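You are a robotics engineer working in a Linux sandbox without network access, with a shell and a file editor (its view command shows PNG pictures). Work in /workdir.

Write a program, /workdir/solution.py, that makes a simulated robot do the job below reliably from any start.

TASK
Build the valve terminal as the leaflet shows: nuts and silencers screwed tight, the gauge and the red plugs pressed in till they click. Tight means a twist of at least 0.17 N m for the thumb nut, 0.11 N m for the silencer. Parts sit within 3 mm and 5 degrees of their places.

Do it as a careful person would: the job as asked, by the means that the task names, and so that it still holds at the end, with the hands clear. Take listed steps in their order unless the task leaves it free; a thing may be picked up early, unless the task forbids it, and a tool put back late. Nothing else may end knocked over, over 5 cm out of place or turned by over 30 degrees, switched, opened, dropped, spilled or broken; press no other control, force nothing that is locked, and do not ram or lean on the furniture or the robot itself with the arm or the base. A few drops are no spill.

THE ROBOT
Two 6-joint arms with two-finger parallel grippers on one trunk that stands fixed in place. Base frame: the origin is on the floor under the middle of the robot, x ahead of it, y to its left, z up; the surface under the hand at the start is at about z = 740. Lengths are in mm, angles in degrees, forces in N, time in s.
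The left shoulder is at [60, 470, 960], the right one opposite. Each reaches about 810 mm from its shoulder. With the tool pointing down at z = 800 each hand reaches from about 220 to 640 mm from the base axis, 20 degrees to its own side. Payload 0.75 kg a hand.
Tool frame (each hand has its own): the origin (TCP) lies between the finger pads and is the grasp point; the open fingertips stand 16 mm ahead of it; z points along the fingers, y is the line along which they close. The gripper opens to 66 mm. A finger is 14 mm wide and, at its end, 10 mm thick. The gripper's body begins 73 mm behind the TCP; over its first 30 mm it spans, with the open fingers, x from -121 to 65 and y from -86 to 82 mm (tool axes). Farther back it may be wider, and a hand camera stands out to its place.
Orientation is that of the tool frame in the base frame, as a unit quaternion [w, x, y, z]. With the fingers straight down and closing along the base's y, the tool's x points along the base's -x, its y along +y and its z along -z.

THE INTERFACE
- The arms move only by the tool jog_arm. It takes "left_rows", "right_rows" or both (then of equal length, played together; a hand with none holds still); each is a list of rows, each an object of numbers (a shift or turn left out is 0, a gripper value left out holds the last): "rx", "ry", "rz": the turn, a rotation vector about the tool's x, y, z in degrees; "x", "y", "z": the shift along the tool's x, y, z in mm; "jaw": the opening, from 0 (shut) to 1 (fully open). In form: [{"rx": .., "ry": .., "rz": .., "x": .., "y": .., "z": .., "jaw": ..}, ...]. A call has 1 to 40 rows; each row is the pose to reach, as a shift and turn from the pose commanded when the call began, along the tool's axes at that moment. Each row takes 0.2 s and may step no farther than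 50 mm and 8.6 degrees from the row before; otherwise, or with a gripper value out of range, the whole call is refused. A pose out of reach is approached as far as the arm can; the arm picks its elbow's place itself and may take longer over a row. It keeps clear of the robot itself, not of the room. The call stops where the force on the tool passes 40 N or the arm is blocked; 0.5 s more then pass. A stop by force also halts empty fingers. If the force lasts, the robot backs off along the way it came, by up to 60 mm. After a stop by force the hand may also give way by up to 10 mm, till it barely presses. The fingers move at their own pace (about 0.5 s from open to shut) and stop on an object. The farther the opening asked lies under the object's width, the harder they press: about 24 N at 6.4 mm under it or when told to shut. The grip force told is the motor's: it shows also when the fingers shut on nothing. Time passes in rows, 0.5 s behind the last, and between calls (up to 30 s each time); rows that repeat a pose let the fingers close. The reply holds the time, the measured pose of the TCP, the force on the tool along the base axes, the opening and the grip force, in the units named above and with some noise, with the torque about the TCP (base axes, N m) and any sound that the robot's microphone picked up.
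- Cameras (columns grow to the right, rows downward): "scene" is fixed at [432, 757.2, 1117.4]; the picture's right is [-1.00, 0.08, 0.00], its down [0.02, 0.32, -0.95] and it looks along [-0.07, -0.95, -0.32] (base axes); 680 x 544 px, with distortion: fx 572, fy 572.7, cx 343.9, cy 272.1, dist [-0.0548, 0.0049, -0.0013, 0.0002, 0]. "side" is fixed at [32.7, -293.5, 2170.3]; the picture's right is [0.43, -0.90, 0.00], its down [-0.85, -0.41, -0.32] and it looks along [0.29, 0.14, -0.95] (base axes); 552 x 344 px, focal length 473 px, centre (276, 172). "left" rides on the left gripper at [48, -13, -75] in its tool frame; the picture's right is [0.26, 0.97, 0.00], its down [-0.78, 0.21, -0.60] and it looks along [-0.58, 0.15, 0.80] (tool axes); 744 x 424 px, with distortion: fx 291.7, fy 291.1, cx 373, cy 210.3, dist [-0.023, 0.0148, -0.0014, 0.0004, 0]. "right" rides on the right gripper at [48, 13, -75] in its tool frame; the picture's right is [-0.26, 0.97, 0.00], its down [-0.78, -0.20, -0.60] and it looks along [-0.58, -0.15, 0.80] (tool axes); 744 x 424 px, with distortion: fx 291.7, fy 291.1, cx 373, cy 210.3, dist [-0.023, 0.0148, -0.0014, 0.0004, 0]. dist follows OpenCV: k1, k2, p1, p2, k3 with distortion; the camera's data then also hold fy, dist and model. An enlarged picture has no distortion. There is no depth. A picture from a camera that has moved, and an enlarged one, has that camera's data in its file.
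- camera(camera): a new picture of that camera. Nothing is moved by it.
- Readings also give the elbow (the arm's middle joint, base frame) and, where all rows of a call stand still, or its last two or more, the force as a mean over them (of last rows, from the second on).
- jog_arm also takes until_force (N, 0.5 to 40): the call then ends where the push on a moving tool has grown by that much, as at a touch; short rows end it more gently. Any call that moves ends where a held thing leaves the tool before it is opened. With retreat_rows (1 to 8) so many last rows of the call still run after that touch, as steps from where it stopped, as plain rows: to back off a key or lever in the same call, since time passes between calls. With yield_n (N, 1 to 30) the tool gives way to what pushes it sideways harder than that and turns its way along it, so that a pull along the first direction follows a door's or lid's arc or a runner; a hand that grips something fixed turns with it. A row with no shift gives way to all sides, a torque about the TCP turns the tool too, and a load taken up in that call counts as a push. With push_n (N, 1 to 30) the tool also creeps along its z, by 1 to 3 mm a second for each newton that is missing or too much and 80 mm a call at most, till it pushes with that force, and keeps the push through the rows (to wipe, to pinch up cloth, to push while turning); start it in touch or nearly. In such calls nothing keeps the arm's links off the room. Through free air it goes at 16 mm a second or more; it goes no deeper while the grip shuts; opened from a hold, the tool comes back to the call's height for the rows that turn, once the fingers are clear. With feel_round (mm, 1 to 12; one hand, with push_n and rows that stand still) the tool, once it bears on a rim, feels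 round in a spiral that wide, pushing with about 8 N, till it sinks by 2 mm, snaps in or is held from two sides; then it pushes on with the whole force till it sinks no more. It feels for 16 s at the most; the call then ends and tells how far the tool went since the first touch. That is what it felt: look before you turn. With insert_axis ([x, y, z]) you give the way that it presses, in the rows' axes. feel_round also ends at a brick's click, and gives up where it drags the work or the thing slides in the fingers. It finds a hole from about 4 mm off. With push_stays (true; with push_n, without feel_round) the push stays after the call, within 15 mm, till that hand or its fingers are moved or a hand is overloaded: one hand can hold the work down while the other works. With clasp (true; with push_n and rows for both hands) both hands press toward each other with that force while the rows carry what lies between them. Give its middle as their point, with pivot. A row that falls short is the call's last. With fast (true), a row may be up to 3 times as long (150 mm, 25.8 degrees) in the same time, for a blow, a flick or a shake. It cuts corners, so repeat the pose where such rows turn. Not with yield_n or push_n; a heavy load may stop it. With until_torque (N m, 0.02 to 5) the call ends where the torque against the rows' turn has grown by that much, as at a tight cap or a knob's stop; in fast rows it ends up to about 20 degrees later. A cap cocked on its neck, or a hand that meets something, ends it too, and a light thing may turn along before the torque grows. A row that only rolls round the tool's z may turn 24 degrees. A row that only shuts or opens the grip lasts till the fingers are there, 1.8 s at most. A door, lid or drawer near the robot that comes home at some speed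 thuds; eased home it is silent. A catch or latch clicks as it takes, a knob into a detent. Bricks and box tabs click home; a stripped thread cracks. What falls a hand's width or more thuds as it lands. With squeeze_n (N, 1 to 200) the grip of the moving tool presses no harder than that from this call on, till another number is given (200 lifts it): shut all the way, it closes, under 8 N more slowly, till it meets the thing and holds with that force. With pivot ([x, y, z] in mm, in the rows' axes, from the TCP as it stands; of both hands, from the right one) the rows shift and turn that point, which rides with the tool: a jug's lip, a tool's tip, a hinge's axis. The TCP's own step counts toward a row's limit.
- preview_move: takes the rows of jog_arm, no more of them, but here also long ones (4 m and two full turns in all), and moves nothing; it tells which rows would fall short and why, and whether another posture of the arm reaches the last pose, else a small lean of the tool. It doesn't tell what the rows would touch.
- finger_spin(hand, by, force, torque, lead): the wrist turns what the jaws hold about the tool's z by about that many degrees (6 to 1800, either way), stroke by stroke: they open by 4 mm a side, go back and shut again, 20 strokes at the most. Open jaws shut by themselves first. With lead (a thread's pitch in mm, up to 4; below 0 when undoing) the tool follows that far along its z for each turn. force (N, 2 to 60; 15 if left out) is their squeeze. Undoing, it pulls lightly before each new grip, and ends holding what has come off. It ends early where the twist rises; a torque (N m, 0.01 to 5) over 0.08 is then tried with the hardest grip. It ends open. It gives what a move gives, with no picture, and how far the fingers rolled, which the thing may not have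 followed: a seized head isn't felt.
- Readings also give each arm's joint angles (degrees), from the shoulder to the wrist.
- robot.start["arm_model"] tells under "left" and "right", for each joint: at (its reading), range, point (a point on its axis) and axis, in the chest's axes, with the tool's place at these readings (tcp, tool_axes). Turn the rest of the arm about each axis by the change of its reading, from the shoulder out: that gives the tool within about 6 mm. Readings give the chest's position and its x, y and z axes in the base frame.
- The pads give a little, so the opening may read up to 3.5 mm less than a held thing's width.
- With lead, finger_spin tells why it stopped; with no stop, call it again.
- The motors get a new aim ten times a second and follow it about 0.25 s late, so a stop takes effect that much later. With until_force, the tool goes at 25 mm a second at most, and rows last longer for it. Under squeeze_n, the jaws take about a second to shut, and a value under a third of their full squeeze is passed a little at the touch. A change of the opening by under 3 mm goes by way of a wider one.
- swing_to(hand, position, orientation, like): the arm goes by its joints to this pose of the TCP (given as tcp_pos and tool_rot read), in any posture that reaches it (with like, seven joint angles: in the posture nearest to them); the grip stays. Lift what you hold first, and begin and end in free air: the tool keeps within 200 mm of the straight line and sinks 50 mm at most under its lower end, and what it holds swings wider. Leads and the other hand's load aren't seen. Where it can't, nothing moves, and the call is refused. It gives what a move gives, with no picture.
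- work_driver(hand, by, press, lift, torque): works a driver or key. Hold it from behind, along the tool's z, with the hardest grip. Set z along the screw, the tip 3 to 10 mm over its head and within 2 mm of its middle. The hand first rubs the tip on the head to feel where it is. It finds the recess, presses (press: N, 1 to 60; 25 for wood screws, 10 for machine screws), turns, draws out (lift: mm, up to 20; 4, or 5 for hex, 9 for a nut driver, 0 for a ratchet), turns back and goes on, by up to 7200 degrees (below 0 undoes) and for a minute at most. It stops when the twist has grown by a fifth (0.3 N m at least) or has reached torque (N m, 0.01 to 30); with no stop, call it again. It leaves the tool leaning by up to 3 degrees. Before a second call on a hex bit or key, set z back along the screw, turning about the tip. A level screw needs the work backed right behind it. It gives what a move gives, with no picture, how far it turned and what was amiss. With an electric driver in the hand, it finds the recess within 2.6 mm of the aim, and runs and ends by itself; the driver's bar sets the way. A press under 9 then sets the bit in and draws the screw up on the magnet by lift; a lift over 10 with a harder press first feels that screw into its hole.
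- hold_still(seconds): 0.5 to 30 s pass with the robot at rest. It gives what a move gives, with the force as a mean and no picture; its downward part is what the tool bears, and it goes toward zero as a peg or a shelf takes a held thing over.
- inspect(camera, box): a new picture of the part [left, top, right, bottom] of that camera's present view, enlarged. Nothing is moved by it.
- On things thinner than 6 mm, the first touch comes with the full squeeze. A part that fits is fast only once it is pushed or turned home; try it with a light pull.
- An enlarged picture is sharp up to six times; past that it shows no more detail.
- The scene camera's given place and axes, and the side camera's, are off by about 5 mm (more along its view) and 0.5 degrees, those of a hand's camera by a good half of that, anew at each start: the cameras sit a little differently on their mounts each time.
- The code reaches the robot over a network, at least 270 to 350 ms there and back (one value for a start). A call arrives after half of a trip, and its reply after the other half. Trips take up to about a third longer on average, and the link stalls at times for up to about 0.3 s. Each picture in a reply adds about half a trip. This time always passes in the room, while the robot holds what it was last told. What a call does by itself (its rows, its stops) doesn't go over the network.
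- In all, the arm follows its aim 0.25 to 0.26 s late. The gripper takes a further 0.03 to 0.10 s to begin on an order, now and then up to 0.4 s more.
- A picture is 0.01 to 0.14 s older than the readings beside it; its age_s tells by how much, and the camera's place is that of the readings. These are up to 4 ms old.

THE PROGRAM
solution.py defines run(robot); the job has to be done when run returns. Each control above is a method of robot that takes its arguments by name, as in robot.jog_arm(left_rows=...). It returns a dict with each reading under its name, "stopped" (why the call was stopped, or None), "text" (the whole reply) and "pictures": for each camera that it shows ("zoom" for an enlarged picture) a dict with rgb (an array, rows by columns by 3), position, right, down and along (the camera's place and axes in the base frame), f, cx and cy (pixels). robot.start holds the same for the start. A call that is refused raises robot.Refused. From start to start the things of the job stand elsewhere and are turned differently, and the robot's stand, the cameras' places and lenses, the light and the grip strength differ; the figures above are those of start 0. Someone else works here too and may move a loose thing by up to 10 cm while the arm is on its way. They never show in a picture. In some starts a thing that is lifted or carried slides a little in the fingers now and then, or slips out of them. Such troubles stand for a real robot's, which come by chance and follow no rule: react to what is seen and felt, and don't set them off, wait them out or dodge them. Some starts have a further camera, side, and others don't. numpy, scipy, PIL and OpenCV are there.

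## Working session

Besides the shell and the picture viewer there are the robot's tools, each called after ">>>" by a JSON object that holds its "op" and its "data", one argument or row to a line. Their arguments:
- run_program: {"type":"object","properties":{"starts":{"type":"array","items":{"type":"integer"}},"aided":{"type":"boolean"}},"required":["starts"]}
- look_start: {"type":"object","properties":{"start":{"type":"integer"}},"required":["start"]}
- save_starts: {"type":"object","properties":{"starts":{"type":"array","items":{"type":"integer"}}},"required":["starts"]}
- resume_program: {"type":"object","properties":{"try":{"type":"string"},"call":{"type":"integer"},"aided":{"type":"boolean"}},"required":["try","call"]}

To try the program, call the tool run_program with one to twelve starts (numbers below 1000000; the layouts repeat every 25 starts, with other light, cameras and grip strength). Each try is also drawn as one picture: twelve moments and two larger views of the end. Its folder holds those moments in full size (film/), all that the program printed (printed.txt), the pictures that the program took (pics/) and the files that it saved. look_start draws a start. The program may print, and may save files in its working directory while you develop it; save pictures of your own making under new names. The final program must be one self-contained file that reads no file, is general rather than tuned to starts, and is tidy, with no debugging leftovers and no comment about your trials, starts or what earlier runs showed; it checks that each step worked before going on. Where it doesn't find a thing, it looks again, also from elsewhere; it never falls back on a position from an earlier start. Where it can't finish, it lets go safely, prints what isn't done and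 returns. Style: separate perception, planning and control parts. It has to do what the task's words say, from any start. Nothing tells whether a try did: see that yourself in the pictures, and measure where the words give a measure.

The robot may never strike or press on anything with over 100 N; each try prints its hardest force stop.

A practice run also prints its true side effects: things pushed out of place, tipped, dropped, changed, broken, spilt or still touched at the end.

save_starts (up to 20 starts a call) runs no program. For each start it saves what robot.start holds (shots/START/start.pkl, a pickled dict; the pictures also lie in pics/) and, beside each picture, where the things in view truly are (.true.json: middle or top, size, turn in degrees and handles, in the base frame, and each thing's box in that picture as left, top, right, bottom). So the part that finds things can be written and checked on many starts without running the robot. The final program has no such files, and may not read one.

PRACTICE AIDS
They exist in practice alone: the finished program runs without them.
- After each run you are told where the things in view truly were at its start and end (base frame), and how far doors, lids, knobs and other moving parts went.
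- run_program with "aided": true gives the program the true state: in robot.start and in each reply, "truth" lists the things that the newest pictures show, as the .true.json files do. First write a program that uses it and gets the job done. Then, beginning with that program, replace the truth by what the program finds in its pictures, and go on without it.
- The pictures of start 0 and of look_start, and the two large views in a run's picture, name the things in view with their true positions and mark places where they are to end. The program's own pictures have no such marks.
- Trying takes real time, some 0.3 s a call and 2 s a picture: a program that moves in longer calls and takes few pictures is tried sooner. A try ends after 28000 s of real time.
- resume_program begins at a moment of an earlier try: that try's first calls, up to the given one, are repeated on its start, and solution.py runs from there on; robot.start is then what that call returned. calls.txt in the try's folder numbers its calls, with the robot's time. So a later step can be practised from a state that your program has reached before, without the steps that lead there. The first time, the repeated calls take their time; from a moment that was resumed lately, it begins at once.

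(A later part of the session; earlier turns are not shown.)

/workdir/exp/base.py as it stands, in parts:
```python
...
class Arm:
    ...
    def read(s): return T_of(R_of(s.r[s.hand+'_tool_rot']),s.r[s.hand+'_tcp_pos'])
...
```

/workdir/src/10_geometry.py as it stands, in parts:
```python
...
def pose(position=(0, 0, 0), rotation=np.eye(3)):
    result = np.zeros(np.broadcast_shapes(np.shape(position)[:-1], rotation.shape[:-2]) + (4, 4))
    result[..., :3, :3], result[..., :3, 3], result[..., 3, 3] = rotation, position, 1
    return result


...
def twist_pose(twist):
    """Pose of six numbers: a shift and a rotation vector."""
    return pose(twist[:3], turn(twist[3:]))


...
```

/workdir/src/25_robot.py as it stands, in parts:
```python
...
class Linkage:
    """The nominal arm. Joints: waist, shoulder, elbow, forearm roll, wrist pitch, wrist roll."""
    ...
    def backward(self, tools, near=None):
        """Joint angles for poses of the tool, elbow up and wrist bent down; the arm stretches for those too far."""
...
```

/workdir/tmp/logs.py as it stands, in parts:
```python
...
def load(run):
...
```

```bash
cd /workdir && cat tmp/show.py tmp/logs.py tmp/lag.py; ./py tmp/show.py 024 1 60 left | cut -c1-200
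```

```text
import sys,pickle,numpy as np
sys.path.insert(0,'/workdir/tmp')
from logs import load
L=load(sys.argv[1]); h=sys.argv[4] if len(sys.argv)>4 else 'right'
f=lambda v:' '.join('%g'%x for x in v)
for n in range(int(sys.argv[2]),min(len(L),int(sys.argv[3])+1)):
    name,kw,r=L[n]
    if isinstance(r,str): print(n,name,r); continue
    if name in('camera','inspect'): continue
    rows=kw.get(h+'_rows',[])
    print(n,name[:3],len(rows) or '',' '.join('%s%.3g'%(k,v) for k,v in {**(rows[0] if rows else {}),**(rows[-1] if rows else {})}.items() if abs(v)>.05 or k=='jaw'),' '.join('%s=%s'%(k,v) for k,v in kw.items() if 'rows' not in k and name!='swing_to'),'|',f(r[h+'_tcp_pos']),'F',f(r[h+'_force']),'T',f(r[h+'_wrist_torque']),'w',r[h+'_gripper_width'],'q5',r[h+'_joint angles'][-1],r.get('heard') or '')
import pickle,glob
def load(run):
    L=[]
    with open(glob.glob('/workdir/runs/%s*/log.pkl'%run)[0],'rb') as f:
        while True:
            try: x=pickle.load(f)
            except EOFError: return L
            if isinstance(x,list): return x
            L.append(x)
import glob,sys
exec(''.join(open(f).read() for f in sorted(glob.glob('src/[12]*.py'))))
import pickle
sys.path.insert(0,'tmp'); from logs import load
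def rp(r,h):
    w,x,y,z=r[h+'_tool_rot']; return pose(r[h+'_tcp_pos'],Rotation.from_quat([x,y,z,w]).as_matrix())
D=[]
for ri,run in enumerate(sys.argv[1:]):
    L=load(run); S=L[0][2]
    for hi,h in enumerate(HANDS):
        K=Linkage(h,S); cmd=None; last=np.delete(S[h+'_joint angles'],2)
        for n,(name,kw,r) in enumerate(L[1:]):
            if isinstance(r,str) or h+'_tcp_pos' not in r: continue
            q=K.backward(rp(r,h),np.delete(r[h+'_joint angles'],2))
            mine=(name=='swing_to' and kw['hand']==h) or h+'_rows' in kw
            if mine:
                if name=='swing_to':
                    w,x,y,z=kw['orientation']; cmd=pose(kw['position'],Rotation.from_quat([x,y,z,w]).as_matrix())
                elif cmd is not None:
                    row=kw[h+'_rows'][-1]; cmd=cmd@twist_pose([row.get(c,0) for c in ('x','y','z','rx','ry','rz')])
                if r['stopped'] or 'push_n' in kw: cmd=None
                if cmd is not None:
                    a=K.backward(cmd,q); e,wr,t=K._places(q)
                    rr=lambda f:np.hypot(*(f[:2,3]-K.shoulder[:2]))
                    D.append(np.r_[ri,hi,name=='swing_to',q-a,q-last,rr(e),rr(wr),rr(t),t[2,3]])
            last=q
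    del L
D=np.array(D); np.save('tmp/lag.npy',D)
import matplotlib; matplotlib.use('Agg'); import matplotlib.pyplot as P
f,ax=P.subplots(2,3,figsize=(13,7))
for j,a in zip(range(6),ax.flat):
    m=np.abs(D[:,9+j])>0.25
    x=D[:,16] if j!=2 else D[:,16]-D[:,15]
    for sw,mk in ((0,'.'),(1,'x')):
        k=m&(D[:,2]==sw); a.scatter(x[k],D[k,3+j],c=np.where(D[k,9+j]>0,'r','b'),marker=mk,s=9)
    a.set_title('joint %d'%j); a.set_ylim(-1.5,4.5 if j in(1,2) else 1.5); a.grid()
P.tight_layout(); P.savefig('tmp/a.png',dpi=85)
1 swi    | 414.6 49 839.2 F -0.3 1 -1.7 T 0.18 0.25 0.02 w 23.6 q5 -37.5 
2 swi    | 414.8 49.1 839.1 F 9.4 -12.7 11.4 T 0.44 0.34 0 w 23.6 q5 -37.5 
3 swi    | 414.5 49.4 838.7 F -13.7 17.8 2.9 T -0.47 -0.29 0.02 w 23.6 q5 -166.9 
4 swi    | 414.5 49.4 838.7 F 8.5 -11.6 3.4 T 0.36 0.17 -0.02 w 23.6 q5 -167.1 
5 jog 2 jaw0.606  | 414.5 49 838.6 F 8.3 -10.7 1.9 T 0.43 0.18 0.03 w 40.3 q5 -167.1 
6 swi    | 414.1 48.6 838.7 F 9.6 -12.1 1.1 T 0.3 0.34 0.01 w 40.3 q5 149.7 
7 jog 4 x2.53 y-0.912 z-36.6 rx0.543 ry1.34 rz-0.158  | 413.4 48.2 857.2 F -0.3 1.2 -8.1 T -0.36 -0.36 -0.04 w 40.3 q5 150.0 
8 swi    | 415 47.4 864.6 F 0.3 0.4 -8.7 T -0.39 -0.21 -0.04 w 40.3 q5 148.9 
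9 swi    | 413.5 49.2 856.5 F -2.4 2.5 3.9 T 0.02 -0.05 -0.06 w 40.3 q5 150.0 
10 swi    | 413.4 50 849.7 F -8.9 10.1 2.4 T 0.42 0.18 0.06 w 40.3 q5 150.1 
11 swi    | 414.2 50.6 846.1 F -14.8 16.2 0.8 T 0.25 0.1 0.04 w 40.3 q5 150.0 
12 jog 2 jaw0  | 414.8 48.6 844.3 F -0.7 -0.3 3.3 T 0.15 0.17 0.01 w 23.7 q5 150.0 
13 swi    | 414.8 48.6 844.4 F -14.8 18.9 -6.1 T -0.45 -0.26 -0.01 w 23.7 q5 150.0 
14 swi    | 415.7 48.8 843.2 F 13.6 -17.2 4.7 T 0.36 0.44 0.13 w 23.8 q5 -154.4 
15 swi    | 415.6 48.8 843.3 F -5.2 5.9 -2.1 T -0.15 -0.29 -0.02 w 23.8 q5 -154.5 
16 jog 2 jaw0.606  | 416.4 48.8 844.5 F -10.7 13.8 -2 T -0.38 -0.2 -0.02 w 39.6 q5 -154.5 
17 swi    | 416.5 47.7 846.3 F -2.1 2.4 1.2 T 0.13 0.02 -0.08 w 39.6 q5 149.4 
18 jog 2 jaw0  | 415.2 47 846.4 F 2.5 -3.9 3.5 T 0.06 0.38 -0.02 w 23.6 q5 149.7 
19 swi    | 415.1 47 846.5 F -16.5 20.7 -5.4 T -0.47 -0.16 -0.03 w 23.6 q5 149.8 
20 swi    | 416.7 48.2 846.1 F 14.7 -17.6 4.5 T 0.39 0.45 0.08 w 23.6 q5 -155.0 
21 swi    | 416.6 48.2 846.1 F 4.4 -6.1 1.8 T 0.33 0.09 0 w 23.6 q5 -155.2 
22 jog 2 jaw0.606  | 416.5 48.2 846.1 F 4.8 -6.3 0.5 T 0.3 0.14 0.03 w 40.0 q5 -155.2 
23 swi    | 417.2 47.5 848 F -6.9 7.7 -1 T -0.1 -0.24 -0.07 w 40.0 q5 149.6 
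24 jog 3 x-0.895 y1.54 z-24.8 rx1.27 ry1.1 rz0.66  | 416.1 48.2 858.5 F 15.9 -19.9 -3.6 T -0.34 -0.16 0.01 w 40.0 q5 149.7 
25 swi    | 415.7 47.3 862.8 F -0.7 1.8 -7 T -0.4 -0.22 0.02 w 40.0 q5 149.0 
26 swi    | 415.3 48.7 858.5 F 3.2 -3.9 5.9 T 0.37 0.2 -0.06 w 40.0 q5 149.6 
27 swi    | 414.7 49.3 850.8 F 1.7 -3.2 5.3 T 0.38 0.19 -0.04 w 40.0 q5 149.8 
28 swi    | 413.6 49.2 843.6 F 4.3 -6.6 3.3 T 0.4 0.2 -0.03 w 40.0 q5 149.9 
29 jog 2 jaw0  | 414.5 50.6 841.8 F 6.2 -8 4.5 T 0.36 0.19 0 w 23.7 q5 149.9 
30 swi    | 414.5 50.5 841.8 F 6.6 -8.2 1.9 T 0.42 0.11 0.03 w 23.7 q5 149.9 
31 swi    | 413.6 49.9 840.9 F 13.7 -18.2 3.7 T 0.39 0.36 0.13 w 23.6 q5 -154.8 
32 swi    | 413.6 49.8 840.9 F 8.6 -10.7 3.1 T 0.3 0.29 0.03 w 23.6 q5 -155.1 
33 jog 2 jaw0.606  | 413.5 49.7 840.9 F 5.9 -8 1 T 0.25 0.09 0.01 w 39.5 q5 -155.1 
34 swi    | 413.5 50.1 839.9 F 10.1 -12.1 1 T 0.32 0.3 -0.02 w 39.5 q5 149.7 
35 jog 4 x0.814 y-5.53 z-30.8 rx0.987 ry0.705 rz-0.174  | 415 50.9 855 F -0.5 0.4 -7.5 T -0.37 -0.3 -0.02 w 39.5 q5 149.9 
36 swi    | 415.5 46.9 862.2 F -0.4 1.5 -8.2 T -0.39 -0.25 0.04 w 39.5 q5 149.0 
37 swi    | 413.8 49 855 F 0.8 -1.7 4.1 T 0.27 0.1 -0.03 w 39.5 q5 149.7 
38 swi    | 415.2 49.1 850.5 F 1.3 -2.3 4.8 T 0.38 0.17 -0.06 w 39.5 q5 149.8 
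39 swi    | 415.3 49 848.1 F 2.3 -3.7 5.3 T 0.41 0.22 0.02 w 39.5 q5 149.8 
40 swi    | 414.8 49.7 844.5 F 2.7 -3.8 6.1 T 0.38 0.23 -0.03 w 39.5 q5 149.9 
41 jog 2 jaw0  | 414.5 51.2 841 F -0.3 1.7 5.2 T 0.18 0.26 0.02 w 23.3 q5 149.9 
42 swi    | 414.5 51.2 841.1 F -13.5 18.4 -7 T -0.45 -0.2 0.01 w 23.3 q5 149.9 
43 swi    | 413.5 49.7 840.4 F 12.2 -16.8 3 T 0.26 0.45 0.11 w 23.4 q5 -154.3 
44 swi    | 413.4 49.6 840.4 F -6.1 7.6 -2.9 T -0.29 -0.3 -0.01 w 23.4 q5 -154.4 
45 jog 2 jaw0.606  | 413.4 49.5 840.6 F -5.2 5.7 -2.3 T -0.09 -0.17 -0.01 w 40.4 q5 -154.4 
46 swi    | 414.5 49.4 841.6 F -0.3 -1 0.4 T 0.01 -0.08 -0.06 w 40.4 q5 149.7 
47 jog 3 x0.479 y-4.77 z-29.9 rx1.46 ry1.28 rz-0.121  | 415.2 50.7 853.3 F 0.8 -1.3 -7.2 T -0.43 -0.2 -0.01 w 40.4 q5 150.2 
48 swi    | 415.6 46.9 861.4 F -0.6 1.2 -8.4 T -0.35 -0.2 0 w 40.4 q5 149.2 
49 swi    | 415.5 48.7 857.2 F 2.7 -3.9 6.2 T 0.42 0.24 -0.02 w 40.4 q5 149.8 
50 swi    | 414.7 49.4 849.7 F 1.8 -3.7 5.1 T 0.41 0.24 -0.01 w 40.4 q5 149.8 
51 swi    | 414.4 49.3 846.3 F 2.9 -4.1 6.6 T 0.38 0.24 -0.03 w 40.4 q5 150.1 
52 swi    | 414.7 49.4 843.3 F 0.6 -0.9 4.9 T 0.42 0.19 -0.03 w 40.4 q5 150.1 
53 jog 2 jaw0  | 414.8 49.4 843.1 F -2.2 2 7 T 0.14 0.22 -0.01 w 23.2 q5 150.1 
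54 swi    | 414.8 49.5 843.1 F -4.2 5.2 -2.1 T -0.47 -0.06 -0.05 w 23.2 q5 150.1 
55 swi    | 415.1 48.9 842.2 F -2.4 1.2 -2.2 T -0.54 -0.24 0.05 w 23.1 q5 -154.4 
57 swi    | 415.1 49 842.2 F 6.1 -8.1 0.9 T 0.34 0.16 0.01 w 23.1 q5 -154.5 
58 jog 2 jaw0.606  | 415 48.9 842.2 F 6.1 -8.6 0.8 T 0.36 0.16 0 w 40.4 q5 -154.5 
59 swi    | 415.3 48.3 843.3 F 0.5 -0.8 0.6 T 0.14 0 -0.06 w 40.4 q5 149.6 
60 jog 2 jaw0  | 414.8 47.9 843.3 F 3 -3.2 0.1 T 0 0.32 -0.01 w 23.4 q5 150.0 
```

```bash
cd /workdir && cat > tmp/lag2.py <<'E'
import numpy as np
D=np.load('tmp/lag.npy'); print(D.shape, np.unique(D[:,0]))
np.set_printoptions(precision=2,suppress=True,linewidth=180)
for j,(name,x) in {1:('shoulder',D[:,16]),2:('elbow',D[:,16]-D[:,15])}.items():
    print(name)
    edges=np.percentile(x,[0,10,25,40,55,70,85,95,100])
    for sg in (1,-1):
        for a,b in zip(edges,edges[1:]):
            k=(sg*D[:,9+j]>0.4)&(x>=a)&(x<=b)
            out=[]
            for sw in (0,1):
                kk=k&(D[:,2]==sw)
                out.append('%3d %s'%(kk.sum(),np.percentile(D[kk,3+j],[15,50,85]) if kk.sum() else ''))
            print(' ',sg,'%4d-%4d'%(a,b),'jog %-28s swing %-28s'%tuple(out))
for j in (0,3,4,5):
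    for sg in (1,-1):
        k=(sg*D[:,9+j]>0.4)&(D[:,2]==1); print(j,sg,k.sum(),np.percentile(D[k,3+j],[15,50,85]))
print('per run/hand residual medians')
for r in np.unique(D[:,0]):
  for h in (0,1):
    k=(D[:,0]==r)&(D[:,1]==h)&(D[:,2]==1)
    print(r,h,[np.round(np.median(D[k&(sg*D[:,9+j]>0.4),3+j]),2) if (k&(sg*D[:,9+j]>0.4)).any() else None for j in (1,2) for sg in (1,-1)], np.median(D[k,16]).round())
E
./py tmp/lag2.py
```

```text
(1862, 19) [0. 1. 2. 3.]
shoulder
  1  232- 408 jog  20 [-0.24 -0.01  0.18]      swing  31 [-0.1   0.07  0.2 ]     
  1  408- 447 jog  30 [0.07 0.28 0.4 ]         swing  62 [0.1  0.19 0.28]        
  1  447- 493 jog  46 [0.04 0.27 0.47]         swing  51 [0.17 0.29 0.37]        
  1  493- 536 jog  68 [0.01 0.31 0.65]         swing  46 [0.18 0.27 0.42]        
  1  536- 554 jog  32 [0.29 0.42 0.56]         swing  26 [0.3  0.45 0.58]        
  1  554- 567 jog  36 [0.24 0.4  0.67]         swing  29 [0.29 0.44 0.58]        
  1  567- 578 jog  26 [0.1  0.39 0.69]         swing  34 [0.35 0.47 0.61]        
  1  578- 590 jog  10 [0.02 0.32 0.9 ]         swing  14 [0.11 0.54 0.77]        
  -1  232- 408 jog  86 [1.38 1.8  2.29]         swing  12 [1.49 1.66 2.1 ]        
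  -1  408- 447 jog  51 [2.15 2.44 2.57]         swing   5 [2.31 2.44 2.57]        
  -1  447- 493 jog  53 [2.31 2.55 2.75]         swing   5 [2.67 2.78 2.8 ]        
  -1  493- 536 jog  37 [2.64 2.78 3.03]         swing   1 [2.73 2.73 2.73]        
  -1  536- 554 jog  26 [2.36 2.87 3.15]         swing   2 [0.17 1.28 2.4 ]        
  -1  554- 567 jog  19 [2.63 2.87 3.2 ]         swing   0                         
  -1  567- 578 jog  17 [3.   3.14 3.4 ]         swing   3 [3.22 3.48 3.52]        
  -1  578- 590 jog  11 [2.86 3.06 3.29]         swing   0                         
elbow
  1  106- 223 jog  26 [-0.26 -0.07  0.12]      swing  24 [-0.25 -0.12 -0.03]     
  1  223- 243 jog  57 [-0.33 -0.11  0.06]      swing  17 [-0.24 -0.09  0.  ]     
  1  243- 266 jog  50 [-0.32 -0.04  0.31]      swing  49 [-0.26 -0.07  0.1 ]     
  1  266- 280 jog  34 [-0.27  0.08  0.3 ]      swing  36 [-0.34 -0.09  0.16]     
  1  280- 288 jog  22 [-0.08  0.15  0.28]      swing  38 [-0.36  0.07  0.36]     
  1  288- 293 jog  22 [-0.26  0.01  0.61]      swing  46 [-0.63 -0.2   0.22]     
  1  293- 298 jog  43 [-0.4  -0.03  0.22]      swing  23 [-0.46  0.01  0.44]     
  1  298- 299 jog  38 [-0.33  0.09  0.27]      swing   1 [0.72 0.72 0.72]        
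  -1  106- 223 jog   9 [0.43 0.8  1.08]         swing  13 [0.56 0.72 0.89]        
  -1  223- 243 jog  27 [0.42 0.55 0.91]         swing   8 [0.57 0.83 0.86]        
  -1  243- 266 jog  40 [0.42 0.73 0.95]         swing  17 [0.63 0.75 0.99]        
  -1  266- 280 jog  35 [0.38 0.78 1.05]         swing  13 [0.63 0.88 0.96]        
  -1  280- 288 jog  39 [0.4  0.71 1.11]         swing  14 [0.19 0.75 0.95]        
  -1  288- 293 jog  74 [0.28 0.73 1.1 ]         swing  13 [0.46 0.77 0.91]        
  -1  293- 298 jog  39 [0.19 0.74 1.16]         swing   6 [0.4  0.84 1.1 ]        
  -1  298- 299 jog  49 [0.68 1.05 1.45]         swing   3 [0.75 1.06 1.22]        
0 1 50 [-0.23 -0.13 -0.08]
0 -1 54 [0.09 0.18 0.28]
3 1 233 [-0.47 -0.22 -0.  ]
3 -1 120 [-0.14  0.14  0.34]
4 1 64 [-0.35 -0.09  0.11]
4 -1 471 [-0.01  0.29  0.56]
5 1 119 [-0.31 -0.08  0.13]
5 -1 263 [-0.09  0.15  0.4 ]
per run/hand residual medians
0.0 0 [np.float64(0.19), np.float64(1.85), np.float64(-0.14), np.float64(0.85)] 498.0
0.0 1 [np.float64(0.38), np.float64(1.56), np.float64(-0.03), np.float64(0.89)] 471.0
1.0 0 [np.float64(0.35), np.float64(1.94), np.float64(-0.22), np.float64(0.86)] 542.0
1.0 1 [np.float64(0.32), np.float64(2.78), np.float64(-0.02), np.float64(0.79)] 542.0
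2.0 0 [np.float64(0.36), np.float64(2.8), np.float64(0.08), np.float64(0.7)] 561.0
2.0 1 [np.float64(0.21), np.float64(2.61), np.float64(-0.13), np.float64(0.81)] 491.0
3.0 0 [np.float64(0.31), np.float64(2.37), np.float64(-0.1), np.float64(0.74)] 542.0
3.0 1 [np.float64(0.42), np.float64(1.25), np.float64(-0.02), np.float64(1.06)] 487.0
```

```bash
cd /workdir && cat > tmp/jt.py <<'E'
import glob,sys
exec(''.join(open(f).read() for f in sorted(glob.glob('src/[12]*.py'))))
sys.path.insert(0,'tmp'); from logs import load
np.set_printoptions(precision=2,suppress=True,linewidth=200)
def rp(r,h):
    w,x,y,z=r[h+'_tool_rot']; return pose(r[h+'_tcp_pos'],Rotation.from_quat([x,y,z,w]).as_matrix())
run,a,b,h=sys.argv[1],int(sys.argv[2]),int(sys.argv[3]),sys.argv[4]
L=load(run); S=load(sys.argv[5])[0][2] if len(sys.argv)>5 else L[0][2]
K=Linkage(h,S); cmd=None; t0=0
for n,(name,kw,r) in enumerate(L):
    if isinstance(r,str) or h+'_tcp_pos' not in r: continue
    q=K.backward(rp(r,h),np.delete(r[h+'_joint angles'],2))
    if name=='swing_to' and kw['hand']==h:
        w,x,y,z=kw['orientation']; cmd=pose(kw['position'],Rotation.from_quat([x,y,z,w]).as_matrix())
    elif h+'_rows' in kw and cmd is not None:
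        row=kw[h+'_rows'][-1]; cmd=cmd@twist_pose([row.get(c,0) for c in ('x','y','z','rx','ry','rz')])
    if a<=n<=b and cmd is not None:
        print(n,name[:3],'%.1f'%(r['time']-t0),q,q-K.backward(cmd,q),np.array(r[h+'_tcp_pos']),r[h+'_wrist_torque'][2],r[h+'_gripper_width'])
    t0=r['time']
E
./py tmp/jt.py 024 12 24 left 022_start7; ./py tmp/jt.py 024 53 80 left 022_start7
```

```text
12 jog 1.6 [ 50.94  48.1   55.86  -2.92  77.03 150.22] [ 0.17  0.71  0.4   0.01 -0.13  0.15] [414.8  48.6 844.3] 0.01 23.7
13 swi 1.1 [ 50.94  48.09  55.86  -2.92  77.05 150.22] [ 0.03  1.22  0.69  0.01 -0.27  0.15] [414.8  48.6 844.4] -0.01 23.7
14 swi 5.0 [  50.83   48.71   54.92   -2.86   77.84 -154.32] [-0.07  1.84 -0.24  0.08  0.52  0.61] [415.7  48.8 843.2] 0.13 23.8
15 swi 1.2 [  50.84   48.69   54.95   -2.86   77.83 -154.43] [ 0.04  1.2   0.73  0.01 -0.29  0.05] [415.6  48.8 843.3] -0.02 23.8
16 jog 1.5 [  50.8    48.66   54.76   -2.93   77.95 -154.46] [ 0.    1.17  0.54 -0.06 -0.17  0.02] [416.4  48.8 844.5] -0.02 39.6
17 swi 5.0 [ 50.84  48.74  54.26  -2.86  78.32 149.56] [ 0.04  1.25  0.04  0.01  0.21 -0.44] [416.5  47.7 846.3] -0.08 39.6
18 jog 1.4 [ 50.95  48.64  54.42  -2.74  78.25 149.81] [ 0.15  1.15  0.2   0.13  0.13 -0.19] [415.2  47.  846.4] -0.02 23.6
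19 swi 1.3 [ 50.95  48.62  54.43  -2.74  78.25 149.98] [ 0.04  1.2   0.72  0.01 -0.27  0.32] [415.1  47.  846.5] -0.03 23.6
20 swi 5.1 [  50.8    48.96   53.88   -2.88   78.77 -154.98] [-0.11  1.54  0.17 -0.13  0.24  0.37] [416.7  48.2 846.1] 0.08 23.6
21 swi 1.2 [  50.81   48.94   53.92   -2.88   78.75 -155.08] [ 0.04  1.2   0.74  0.01 -0.3   0.05] [416.6  48.2 846.1] 0.0 23.6
22 jog 1.5 [  50.82   48.92   53.95   -2.88   78.73 -155.07] [ 0.05  1.19  0.77  0.01 -0.32  0.06] [416.5  48.2 846.1] 0.03 40.0
23 swi 5.0 [ 50.78  49.01  53.4   -2.81  79.13 149.62] [ 0.02  1.28  0.22  0.08  0.08 -0.38] [417.2  47.5 848. ] -0.07 40.0
24 jog 1.6 [ 50.97  47.7   53.86  -3.23  79.6  149.7 ] [-0.2   3.08 -0.39  0.21  0.08 -0.04] [416.1  48.2 858.5] 0.01 40.0
53 jog 1.5 [ 50.97  47.95  56.39  -3.18  76.58 150.17] [ 0.14  0.22  0.38 -0.32 -0.08  0.05] [414.8  49.4 843.1] -0.01 23.2
54 swi 1.1 [ 50.93  47.91  56.46  -3.07  76.53 150.1 ] [-0.02  1.29  0.46  0.12 -0.06 -0.04] [414.8  49.5 843.1] -0.05 23.2
55 swi 5.0 [  50.92   48.34   55.82   -2.99   76.96 -154.4 ] [-0.03  1.72 -0.17  0.2   0.37  0.46] [415.1  48.9 842.2] 0.05 23.1
57 swi 1.8 [  50.91   48.32   55.87   -2.99   76.94 -154.51] [ 0.02  1.31  0.44  0.01 -0.03 -0.09] [415.1  49.  842.2] 0.01 23.1
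58 jog 1.5 [  50.92   48.32   55.86   -2.99   76.94 -154.5 ] [ 0.03  1.31  0.43  0.01 -0.03 -0.07] [415.   48.9 842.2] 0.0 40.4
59 swi 5.0 [ 50.92  48.3   55.69  -2.93  77.   149.72] [ 0.03  1.28  0.26  0.07  0.03 -0.28] [415.3  48.3 843.3] -0.06 40.4
60 jog 1.6 [ 50.98  48.3   55.68  -2.93  77.02 150.1 ] [0.09 1.29 0.25 0.07 0.05 0.1 ] [414.8  47.9 843.3] -0.01 23.4
61 swi 1.1 [ 50.98  48.3   55.68  -2.93  77.02 150.1 ] [ 0.02  1.33  0.39  0.01 -0.01  0.03] [414.8  47.9 843.3] -0.03 23.4
62 swi 5.0 [  50.86   48.45   55.59   -2.97   76.92 -154.46] [-0.1   1.48  0.3  -0.04 -0.1   0.47] [416.1  48.4 842.3] 0.13 23.3
64 swi 1.8 [  50.87   48.43   55.62   -2.97   76.9  -154.56] [ 0.03  1.31  0.43  0.01 -0.03 -0.07] [416.   48.4 842.3] 0.0 23.3
65 jog 1.5 [  50.82   48.43   55.62   -2.81   76.92 -154.65] [-0.02  1.31  0.43  0.17 -0.01 -0.16] [415.9  48.4 842.3] -0.01 40.6
66 swi 5.1 [ 50.82  48.37  55.9   -2.98  76.49 149.97] [-0.02  1.25  0.7   0.   -0.43 -0.03] [416.5  48.5 841.5] -0.03 40.6
67 jog 1.5 [ 50.93  48.45  55.72  -2.7   76.78 149.84] [ 0.09  1.33  0.53  0.28 -0.15 -0.16] [414.8  47.5 841.6] -0.01 23.2
68 swi 1.1 [ 50.94  48.38  55.88  -2.72  76.58 149.87] [ 0.04  1.25  0.56 -0.02 -0.21  0.06] [414.8  47.4 841.5] -0.02 23.2
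69 swi 1.4 [ 51.01  48.42  55.88  -2.8   76.65 120.55] [ 0.1   1.3   0.55 -0.09 -0.13  0.74] [414.3  47.4 841.1] 0.08 23.3
71 swi 1.9 [ 50.98  48.51  55.7   -2.68  76.85 120.42] [-0.01  1.42  0.22  0.12  0.2  -0.1 ] [414.2  47.4 841.1] 0.07 23.3
72 swi 1.5 [51.02 48.49 55.76 -2.81 77.   91.09] [ 0.03  1.39  0.28 -0.01  0.34  0.56] [413.8  48.  841.1] 0.04 23.3
74 swi 1.9 [51.02 48.49 55.76 -2.81 77.   91.09] [ 0.02  1.33  0.39  0.01 -0.01  0.03] [413.8  48.  841.1] 0.09 23.3
75 swi 1.5 [51.02 48.46 55.8  -2.84 77.21 61.79] [ 0.03  1.3   0.43 -0.03  0.21  0.73] [413.3  48.7 841.2] 0.08 23.3
77 swi 1.9 [50.98 48.5  55.73 -2.74 77.29 61.72] [-0.02  1.37  0.33  0.1   0.08 -0.03] [413.3  48.8 841.1] -0.06 23.3
78 swi 1.5 [50.93 48.45 55.84 -2.77 77.34 32.11] [-0.07  1.32  0.44  0.07  0.12  0.35] [413.4  49.6 841.1] 0.06 23.3
80 swi 1.7 [50.93 48.44 55.85 -2.77 77.33 31.99] [ 0.02  1.33  0.4   0.01 -0.01 -0.08] [413.4  49.6 841.1] -0.02 23.3
```

```bash
cd /workdir && grep -n -B6 -A2 "left the tool" runs/02[0-3]*/notes.txt | grep -v -E "fit |match" | cut -c1-220 | head -70; for r in runs/022_start*; do echo $r; grep -E "held|gripped" $r/notes.txt | cut -c1-110 | head -60 | awk '{printf "%s | ", $0} NR%2==0{print ""}' | sed 's/  */ /g'; done
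```

```text
runs/020_start0/notes.txt-209-[303 575] arrive [ 0.31  0.75  2.47  0.04 -0.21  0.27] [-0.04  0.06  0.34  0.13 -0.28  0.22] [ 0.25  0.29  0.29 -0.27 -0.09  0.08]
runs/020_start0/notes.txt-210-[304 576] steer [-0.26  0.75 -0.09  0.19 -0.25  0.26]
runs/020_start0/notes.txt-211-[305 577] steer [-0.01 -0.64 -0.37 -0.12 -0.44  0.3 ]
runs/020_start0/notes.txt-212-[306 578] steer [ 0.12 -0.05  0.23 -0.12 -0.44  0.29]
runs/020_start0/notes.txt-213-[307 579] steer [ 0.53  0.95  2.15  0.05 -0.48  0.18]
runs/020_start0/notes.txt-214-[308 581] gripped 53.4 54 [ 0.96 -0.01 -0.61 -0.34  0.28  0.27]
runs/020_start0/notes.txt:215:[310 585] TEXT jog_arm stopped in row 1 (right hand): the held thing left the tool; the commanded pose is now the measured one
runs/020_start0/notes.txt:216:[310 585] TROUBLE the right arm was stopped: stopped in row 1 (right hand): the held thing left the tool; the commanded pose is now the measured one
--
runs/021_start0/notes.txt-209-[303 575] arrive [ 0.31  0.75  2.47  0.04 -0.21  0.27] [-0.04  0.06  0.34  0.13 -0.28  0.22] [ 0.25  0.29  0.29 -0.27 -0.09  0.08]
runs/021_start0/notes.txt-210-[304 576] steer [-0.26  0.75 -0.09  0.19 -0.25  0.26]
runs/021_start0/notes.txt-211-[305 577] steer [-0.01 -0.64 -0.37 -0.12 -0.44  0.3 ]
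runs/021_start0/notes.txt-212-[306 578] steer [ 0.12 -0.05  0.23 -0.12 -0.44  0.29]
runs/021_start0/notes.txt-213-[307 579] steer [ 0.53  0.95  2.15  0.05 -0.48  0.18]
runs/021_start0/notes.txt-214-[308 581] gripped 53.4 54 [ 0.96 -0.01 -0.61 -0.34  0.28  0.27]
runs/021_start0/notes.txt:215:[310 585] TEXT jog_arm stopped in row 1 (right hand): the held thing left the tool; the commanded pose is now the measured one
runs/021_start0/notes.txt:216:[310 585] TROUBLE the right arm was stopped: stopped in row 1 (right hand): the held thing left the tool; the commanded pose is now the measured one
runs/021_start0/notes.txt-217-[321 642] TEXT jog_arm right hand out of reach, approached as far as the arm can: row 1 (row 1: joint 5 at its end (1 is at the shoulder); short by 18.0 mm and 1.0 degrees)
runs/021_start0/notes.txt-218-[323 644] TEXT jog_arm right hand out of reach, approached as far as the arm can: row 1 (row 1: the arm is stretched; short by 23.0 mm and 5.0 degrees)
--
runs/022_start3/notes.txt-208-[258 458] pick left 4.29 [   0.      7.45   34.9   110.4  -110.4    29.58] 54 66.0 [638.24 270.12 775.09] [ 0.38  0.32 -0.87]
runs/022_start3/notes.txt-209-[262 465] arrive [ 1.17 -0.56  2.23 -0.34 -0.26  0.07] [ 0.06  0.16  0.14 -0.17  0.1  -0.01] [-0.09  0.37  0.02  0.08  0.13 -0.03]
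runs/022_start3/notes.txt-210-[263 466] steer [ 2.42 -0.91  3.14 -0.37 -0.48 -0.14]
runs/022_start3/notes.txt-211-[264 467] steer [-1.54  1.43 -2.74  0.17  0.75  0.22]
runs/022_start3/notes.txt-212-[265 468] steer [ 0.96  0.06  3.64 -0.21  0.1   0.17]
runs/022_start3/notes.txt-213-[266 470] gripped 53.1 54 [-1.27 -0.57  0.65 -0.    0.21  0.19]
runs/022_start3/notes.txt:214:[267 472] TEXT jog_arm stopped in row 8 (left hand): the held thing left the tool; the commanded pose is now the measured one
runs/022_start3/notes.txt:215:[268 473] TROUBLE the left arm did not get where it should (stopped in row 8 (left hand): the held thing left the tool; the commanded pose is now the measured one)
runs/022_start3/notes.txt-216-[287 521] leaflet [823.1  -95.7  740.36] -0.19 0.77
--
runs/022_start5/notes.txt-703-[826 1353] stroke 300.0 0.07 0.02 -1.84 [-0.66 -1.85] 23.6 
runs/022_start5/notes.txt-704-[832 1366] stroke 300.0 0.03 0.03 -2.85 [-0.65 -2.25] 23.5 
runs/022_start5/notes.txt-705-[838 1380] stroke 300.0 0.07 0.01 -2.85 [-0.38 -0.64] 24.0 
runs/022_start5/notes.txt-706-[844 1393] TEXT jog_arm stops so far: 1, the hardest at 40 N | stopped in row 15 (right hand): the force on the tool passed its limit at 40 N (the readings are from after the stop); the comm
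runs/022_start5/notes.txt-707-[845 1394] TEXT swing_to stops so far: 1, the hardest at 40 N
runs/022_start5/notes.txt-708-[845 1394] TROUBLE the right arm did not get where it should (stopped in row 15 (right hand): the force on the tool passed its limit at 40 N (the readings are from after the stop); the comma
runs/022_start5/notes.txt:709:[846 1396] TEXT jog_arm stops so far: 1, the hardest at 40 N | stopped in row 5 (right hand): the held thing left the tool; the commanded pose is now the measured one
runs/022_start5/notes.txt-710-[847 1398] TEXT swing_to stops so far: 1, the hardest at 40 N
runs/022_start5/notes.txt:711:[847 1398] TROUBLE the right arm did not get where it should (stopped in row 5 (right hand): the held thing left the tool; the commanded pose is now the measured one)
runs/022_start5/notes.txt-712-[848 1399] TEXT jog_arm stops so far: 1, the hardest at 40 N
runs/022_start5/notes.txt-713-[849 1406] TEXT jog_arm stops so far: 1, the hardest at 40 N
runs/022_start3
[56 153] gripped 53.4 54 [ 0.19 -0.36 0.16 0.16 -0.16 0.14] | [60 157] held [ 0.23 -0.52 0.53 -0.03 -1.12 -0.54] | 
[65 165] held [ 0.11 0.01 -0.03 0.26 0.03 0.3 ] | [69 170] held [-0.15 0.01 -0.06 0.15 -0.05 -0.23] | 
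[79 180] held [ 0.23 0.1 -0.03 0.3 -0.3 0.45] | [99 217] gripped 53.5 54 [ 1.83 -2.6 3.76 0.65 0.04 0.01] | 
[103 221] held [-0.43 0.62 1.24 0.38 -0.72 0.18] | [107 229] held [-0.39 0.02 0.02 0.21 -0.58 0.98] | 
[115 238] held [-0.01 -0.23 0.14 -0.26 1.26 -0.45] | [126 249] held [ 0.01 -0.15 0.19 -0.18 0.01 0.27] | 
[146 288] gripped 53.6 54 [-0.12 -1.75 1.21 -0.2 -0.17 -0.47] | [150 292] held [-0.74 -0.57 1.08 -0.23 0. -1.9 ] | 
[155 300] held [-0.18 0.17 0.04 0.11 -0.04 -0.02] | [159 305] held [-0.07 0.09 -0.09 0.02 0.06 0.06] | 
[169 315] held [-0.11 0.03 -0.03 -0.05 0.17 -0.47] | [190 350] gripped 53.6 54 [-0.98 0.46 -0.06 0.17 -0.29 -0.9 ] | 
[194 354] held [ 1.02 -0.27 0.87 0.25 -0.75 -1.07] | [197 360] held [ 0.09 -0.01 -0.07 0.1 -0.17 0.27] | 
[220 402] gripped 53.3 54 [ 1.72 -0.43 -1.49 0.64 0.6 0.33] | [224 405] held [ 2.67 -0.11 -2.48 -0.7 0.58 1.45] | 
[228 414] held [ 0.51 -0.15 -2.18 -0.83 -4.76 -0.27] | [237 423] held [-0.11 -0.11 0.08 -0.34 -0.29 -0.29] | 
[248 435] held [ 0.08 0.03 -0.17 0.18 0.31 0.38] | [266 470] gripped 53.1 54 [-1.27 -0.57 0.65 -0. 0.21 0.19] | 
[267 472] TEXT jog_arm stopped in row 8 (left hand): the held thing left the tool; the commanded pose is now t | [268 473] TROUBLE the left arm did not get where it should (stopped in row 8 (left hand): the held thing left | 
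[299 552] gripped 53.5 54 [-0.78 0.27 0.48 -0.1 0.09 0.1 ] | [303 557] held [ 0.84 -0.77 0.81 -1.3 -0.58 2.12] | 
[309 572] held [ 0.16 -0.15 0.07 -0.08 0.3 -0.04] | [319 582] held [ 0.02 0. 0.16 -0.09 0.14 -0.04] | 
[327 590] held [ 0.19 -0.02 -0.17 0.17 -0.55 0.07] | [344 621] gripped 14.9 16 [ 0.99 -0.65 -0.72 0.28 -0.18 -0.01] | 
[347 625] held [-0.56 -0.52 -0.79 -0.14 -0.14 -0.34] | [350 631] held [ 0.13 0.12 0.14 0.16 -0.06 -0.04] | 
[353 634] held [ 0.08 0.08 0.11 0.11 -0.11 0.01] | [363 645] held [ 1.9 1.24 1.75 0.47 -2.2 0.47] | 
[384 686] gripped 23.9 24.4 [-0.72 -0.4 0.32 0.03 -0.91 0.17] | [388 690] held [ 3.66 0.78 -0.22 0.01 1.04 0.03] | 
[392 698] held [ 0.15 0.2 -0.44 -0.13 0.27 0.55] | [417 742] gripped 23.9 24.4 [-0.21 -0.58 0.66 0.47 -0.27 -0.5 ] | 
[421 746] held [-2.57 -0.89 1.39 0.14 1.7 0.1 ] | [424 753] held [-0.48 -0.06 0.59 0.18 0.49 0.3 ] | 
[428 757] held [-0.18 0.06 0.2 0.25 -0.45 0.26] | [430 772] TEXT jog_arm the left tool went since the first touch: [-0.3, -2.6, -8.1] | stopped in row 3 (left h | 
[433 773] held [-0.39 0.06 0.27 0.04 1.31 0.38] | [437 778] held [-0.26 -0.01 -0.25 0.2 0.58 0.52] | 
[441 782] held [ 0.05 -0.02 -0.17 0.12 -0.2 0.35] | [443 798] TEXT jog_arm the left tool went since the first touch: [-0.8, -2.3, -8.2] | stopped in row 3 (left h | 
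[446 799] held [-0.25 0.05 0.18 0.08 1.02 0.13] | [450 803] held [-2.97 0.7 -1.65 0.55 4.1 0.6 ] | 
[454 807] held [-1.17 0.1 -1.15 0.51 5.03 0.19] | [456 816] TEXT jog_arm the left tool went since the first touch: [0.1, 1.9, -8.1] | stopped in row 3 (left han | 
[459 816] held [-0.05 -0.09 -0.4 0.45 3.87 0.47] | [463 822] held [-0.52 0.06 -0.67 0.22 1.84 0.72] | 
[467 826] held [ 0.13 -0.08 -0.3 0.18 -0.1 0.7 ] | [469 846] TEXT jog_arm the left tool went since the first touch: [-0.6, -1.2, -10.1] | stopped in row 3 (left | 
[472 847] held [ 0.14 -0.17 0.8 -0.28 0.93 -0.62] | [476 852] held [-0.14 0.05 -0.57 0.14 0.03 0.23] | 
[480 856] held [ 0.01 -0.02 -0.05 -0.01 0.28 -0.33] | [482 875] TEXT jog_arm the left tool went since the first touch: [-1.4, -2.4, -8.8] | stopped in row 3 (left h | 
runs/022_start5
[57 164] gripped 53.7 54 [-0.21 -0. 0.14 -0.25 -0.39 -0.21] | [61 168] held [ 0.36 0.14 2.71 0.15 -0.12 -0.73] | 
[65 178] held [-0.07 0.05 -1.24 0.1 -0.38 0.36] | [69 182] held [-0.2 -0.03 -0.41 0. 0.09 -0.02] | 
[78 192] held [ 0.02 0.05 -0.19 0.17 -0.49 0.36] | [99 226] gripped 53.7 54 [ 1.22 0.59 -0.12 -0.66 0.15 -0.1 ] | 
[103 231] held [ 4.16 0.34 -0.25 0.12 -0.25 -0.2 ] | [108 240] held [-0.15 -0.14 0.19 -0.35 0.19 -0.15] | 
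[117 249] held [-0.05 -0.06 -0.13 -0.03 -0.07 -0.21] | [129 262] held [-0.04 0.2 0.17 0.48 0.23 0.06] | 
[149 295] gripped 21.7 22 [ 0.02 0.34 0.31 -0.16 -0.42 -0.18] | [153 299] held [-0.92 -0.42 3.75 -0.86 -0.63 -0.8 ] | 
[158 308] held [-0.67 0.2 3.04 0.25 1.6 -0.3 ] | [183 353] gripped 21.6 22 [ 1.35 0.41 0.65 -0.29 -0.1 0.01] | 
[187 357] held [-0.88 0.33 0.79 -0.51 0.03 -0.13] | [192 367] held [-0.41 -0.14 0.53 0.12 -0.32 -0.47] | 
[198 374] held [ 0.11 -0.25 0.15 -0.03 -0.72 -0.87] | [208 386] held [-0.84 -0.03 1.04 0.01 -0.9 0.4 ] | 
[229 425] gripped 54.2 54 [-0.71 -0.5 0.14 0.83 -0.31 -0.78] | [233 429] held [-1.34 -0.44 3.54 -0.75 2.66 -3.02] | 
[236 435] held [-0.47 0.17 0.08 -0.4 -1.72 -0.73] | [261 480] gripped 53.3 54 [ 1.28 -0.45 0.24 -0.14 0.12 0.12] | 
[265 484] held [-2.62 0.4 0.39 -0.33 -0.2 1.13] | [269 492] held [-0.08 -0.06 -0.01 -0.11 -0.58 0.09] | 
[279 504] held [-0.01 -0. -0.01 -0.13 0.14 -0.21] | [288 514] held [ 0.04 -0.11 0.1 -0.23 -0.16 0. ] | 
[308 553] gripped 53.2 54 [ 0.33 0.34 -0.49 0.08 -0.03 -0.31] | [312 557] held [ 0.78 -0.06 3.41 0.41 0.24 0.39] | 
[315 564] held [ 0.42 -0.07 -0.27 0.07 -1.17 -0.01] | [323 573] held [-0.37 -0.06 0.08 0.26 0.4 -0.52] | 
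[333 584] held [-0.73 -0.6 2.55 -0.35 5.17 0.7 ] | [337 592] held [ 1.09 0.61 -2.96 0.05 -4.36 -0.18] | 
[346 602] held [ 0.08 -0.04 0.08 0.25 -0.68 -0.51] | [349 606] held [-0.04 -0.01 0.12 0.07 -0.1 -0.01] | 
[353 612] held [ 0.36 0.02 -0.17 -0.15 -0.34 0.45] | [358 617] held [-0.14 -0.01 0.17 0.04 0.54 -0.2 ] | 
[369 629] held [-0.71 -0.61 2.52 -0.23 5.32 0.52] | [373 637] held [-0.9 0.48 -2.22 -0.03 0.94 -0.26] | 
[385 650] held [-0.2 -0.02 0.29 -0.01 -0.14 -0.29] | [394 660] held [ 3.24 0.12 -1.34 0.14 0.16 1.64] | 
[398 667] held [-3.08 -0.03 0.93 -0.17 -0.07 -1.32] | [407 677] held [-0.14 -0.06 0.21 0.03 -0.28 -0. ] | 
[415 686] held [ 2.57 0.14 -0.87 -0.08 -1.45 1.34] | [419 692] held [-2.41 -0.07 0.66 -0.09 1.75 -1.4 ] | 
[427 701] held [-0.2 -0.04 0.25 0.04 -0.3 0.02] | [430 704] held [ 0.02 -0.01 0.01 0.06 -0.09 0. ] | 
[434 717] held [ 0.17 0.03 -0.25 -0.1 0.32 -0.08] | [477 821] gripped 52.9 54 [ 0.21 0.51 -0.45 -0.22 -0.26 -0.37] | 
[481 826] held [ 1.56 0.56 2.7 0.11 4.76 -0.56] | [486 834] held [-0.16 -0.03 0.17 -0.09 0.32 0.03] | 
[496 846] held [-0.04 0.04 0.06 0.06 -0.17 0.14] | [508 859] held [ 3.05 -0.11 -0.97 0.14 2.59 0.26] | 
[512 866] held [-1.23 -0.01 0.87 -0.66 -7.3 -0.51] | [521 876] held [ 0.24 0.01 0. -0.17 -0.79 0.76] | 
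[534 891] held [ 1.13 -0.25 -1.51 -0.54 9.7 -0.73] | [538 899] held [-3.46 0.15 1.05 0.38 -3.55 -0.16] | 
[547 909] held [-0.04 0.07 0.21 0.2 -0.51 0. ] | [557 920] held [ 2.68 -0.29 -0.48 0.48 2. 0.4 ] | 
[561 927] held [-2.62 0.36 0.19 0.1 -1.66 0.01] | [570 937] held [-0.05 0.07 0.16 0.12 -0.3 0.07] | 
runs/022_start7
[56 157] gripped 53.3 54 [-0.16 0.32 -0.47 -0.28 -0.19 -0.12] | [60 162] held [-0.17 -0.08 1.06 0.08 -1.62 0.14] | 
[64 171] held [-0.24 0.16 -0.94 0.05 0.36 -0.88] | [68 176] held [ 0.02 0.05 -0.17 0.05 -0.03 -0.08] | 
[77 186] held [ 0.12 0.08 0.18 0.61 -1.82 -0.05] | [99 220] gripped 53.5 54 [ 0.65 1.11 -0.42 -1.02 0.32 0.07] | 
[103 225] held [-0.16 0.18 1.13 0.47 -0.13 -0.65] | [108 234] held [-0.15 0.02 0.1 0.07 -0.21 0.05] | 
[116 243] held [-0.16 0.03 -0.1 0.18 0.24 0.01] | [129 258] held [ 0.51 -0.08 -0.29 0.29 2. -0.27] | 
[133 265] held [-0.36 -0.04 0.29 0.2 -2.11 -0.05] | [142 276] held [ 0.02 -0.04 -0.08 0.01 0.28 -0.18] | 
[153 288] held [-0.19 0.05 -0.04 0.31 -0.43 0.52] | [174 322] gripped 21.4 22 [ 0.64 0.45 0.01 0.38 -0.2 0.17] | 
[178 326] held [ 0.57 -0.33 -0.73 0.12 1.43 -1.56] | [182 336] held [-0. -0.15 -0.16 0.04 0.03 0.33] | 
[207 375] gripped 53.8 54 [-0.14 -0.78 0.29 -0.39 0. -0.33] | [211 380] held [-0.09 -0.02 1.08 0.19 -0.52 -0.94] | 
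[215 388] held [-0.18 0.05 0.27 0.19 -0.21 0.16] | [219 393] held [-0.03 0.03 -0.03 0.24 0.02 0.14] | 
[227 402] held [ 0.19 0.1 -0.12 0.85 -0.09 0.3 ] | [248 436] gripped 21.5 22 [ 0.17 -0.23 0.67 0.47 -0.41 -0.34] | 
[252 440] held [-1.2 -0.25 1.28 0.22 -0.57 -0.22] | [255 445] held [ 0.02 -0.12 0.05 0.32 0.12 -0.01] | 
[280 492] gripped 53.7 54 [ 0.35 0.68 0.32 0.4 -0.66 0.13] | [284 496] held [ 2.52 -0.53 2.62 -0.63 0.27 0.09] | 
[288 505] held [ 0.27 -0.29 -0.6 -0.22 -0.16 0.09] | [298 517] held [ 0.02 -0.1 0.03 -0.24 -0.4 -0.24] | 
[309 530] held [0.27 0.13 0.23 0.02 0.34 0.89] | [329 570] gripped 53.1 54 [-0.73 0.15 0.15 -0.26 0.07 0.3 ] | 
[333 574] held [-2.33 -0.4 -0.08 0.03 0.14 -0.04] | [339 591] held [ 0.14 -0.05 -0.15 0.13 -0.19 0.07] | 
[348 602] held [ 0.1 0.03 -0.12 0.14 -0.16 0.11] | [360 616] held [ 0.09 -0.02 -0.09 0.14 -0.32 0.14] | 
[379 650] gripped 15.0 16 [-0.36 0.28 0.82 0.32 -1.02 0.09] | [382 654] held [ 0.02 -0.45 -0.29 -0.09 -0.44 -0.11] | 
[385 660] held [-2.01 -0.5 -2.89 0.34 -0.37 1.6 ] | [388 664] held [-0.08 -0.13 -0.4 0.1 -0.5 -1.14] | 
[393 670] held [ 2.43 1.44 2.22 0.35 -1.89 0.08] | [412 705] gripped 23.9 24.4 [-0.11 -0.27 0.57 0.58 0.21 -0.74] | 
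[416 709] held [-0.43 -0.52 0. -0.02 1.73 -0.08] | [420 716] held [-0.21 -0.03 0.22 0.06 0.6 0.1 ] | 
[424 721] held [-0.24 0.09 0.11 0.04 -0.49 0.17] | [429 727] held [-0.07 -0.02 0.02 0.28 1.39 0.01] | 
[535 959] gripped 23.3 24.4 [ 0.66 0.43 1.14 -0.28 -0.53 -0.21] | [539 963] held [ 5.2 0.38 -5.21 0.02 0.81 0.16] | 
[544 973] held [-0. 0.04 -0.08 -0.03 0.03 0.13] | [568 1018] gripped 23.2 24.4 [-0.65 -0.39 -0.31 0.51 -0.18 -0.2 ] | 
[572 1023] held [-2.98 -0.4 -1.97 0.07 1.31 0.23] | [575 1030] held [-0.41 0.1 0.53 0.21 -2.18 0.51] | 
[579 1035] held [-0.11 0.06 0.24 -0.18 -0.5 0.11] | [584 1057] held [ 0.01 -0.05 0.13 -0.34 -0.38 0.52] | 
[587 1061] held [-0.13 -0.03 0.19 -0.01 -0.68 0.42] | [594 1069] held [ 0.04 -0.03 0.03 -0.18 0.01 0.36] | 
[599 1091] held [-0.01 -0.01 0.18 -0.08 -0.41 0.18] | [602 1095] held [ 0.02 -0.03 -0.02 -0.12 -0.15 0.27] | 
[608 1101] held [ 0.11 -0.05 -0.01 -0.19 0.13 0.16] | [613 1124] held [ 0.42 -0.11 0.05 -0.36 -0.48 0.37] | 
[616 1128] held [-0. -0.05 -0.01 -0.05 -0.48 0.14] | [623 1136] held [-0.07 0.01 0.29 -0.1 -0.31 0.21] | 
```

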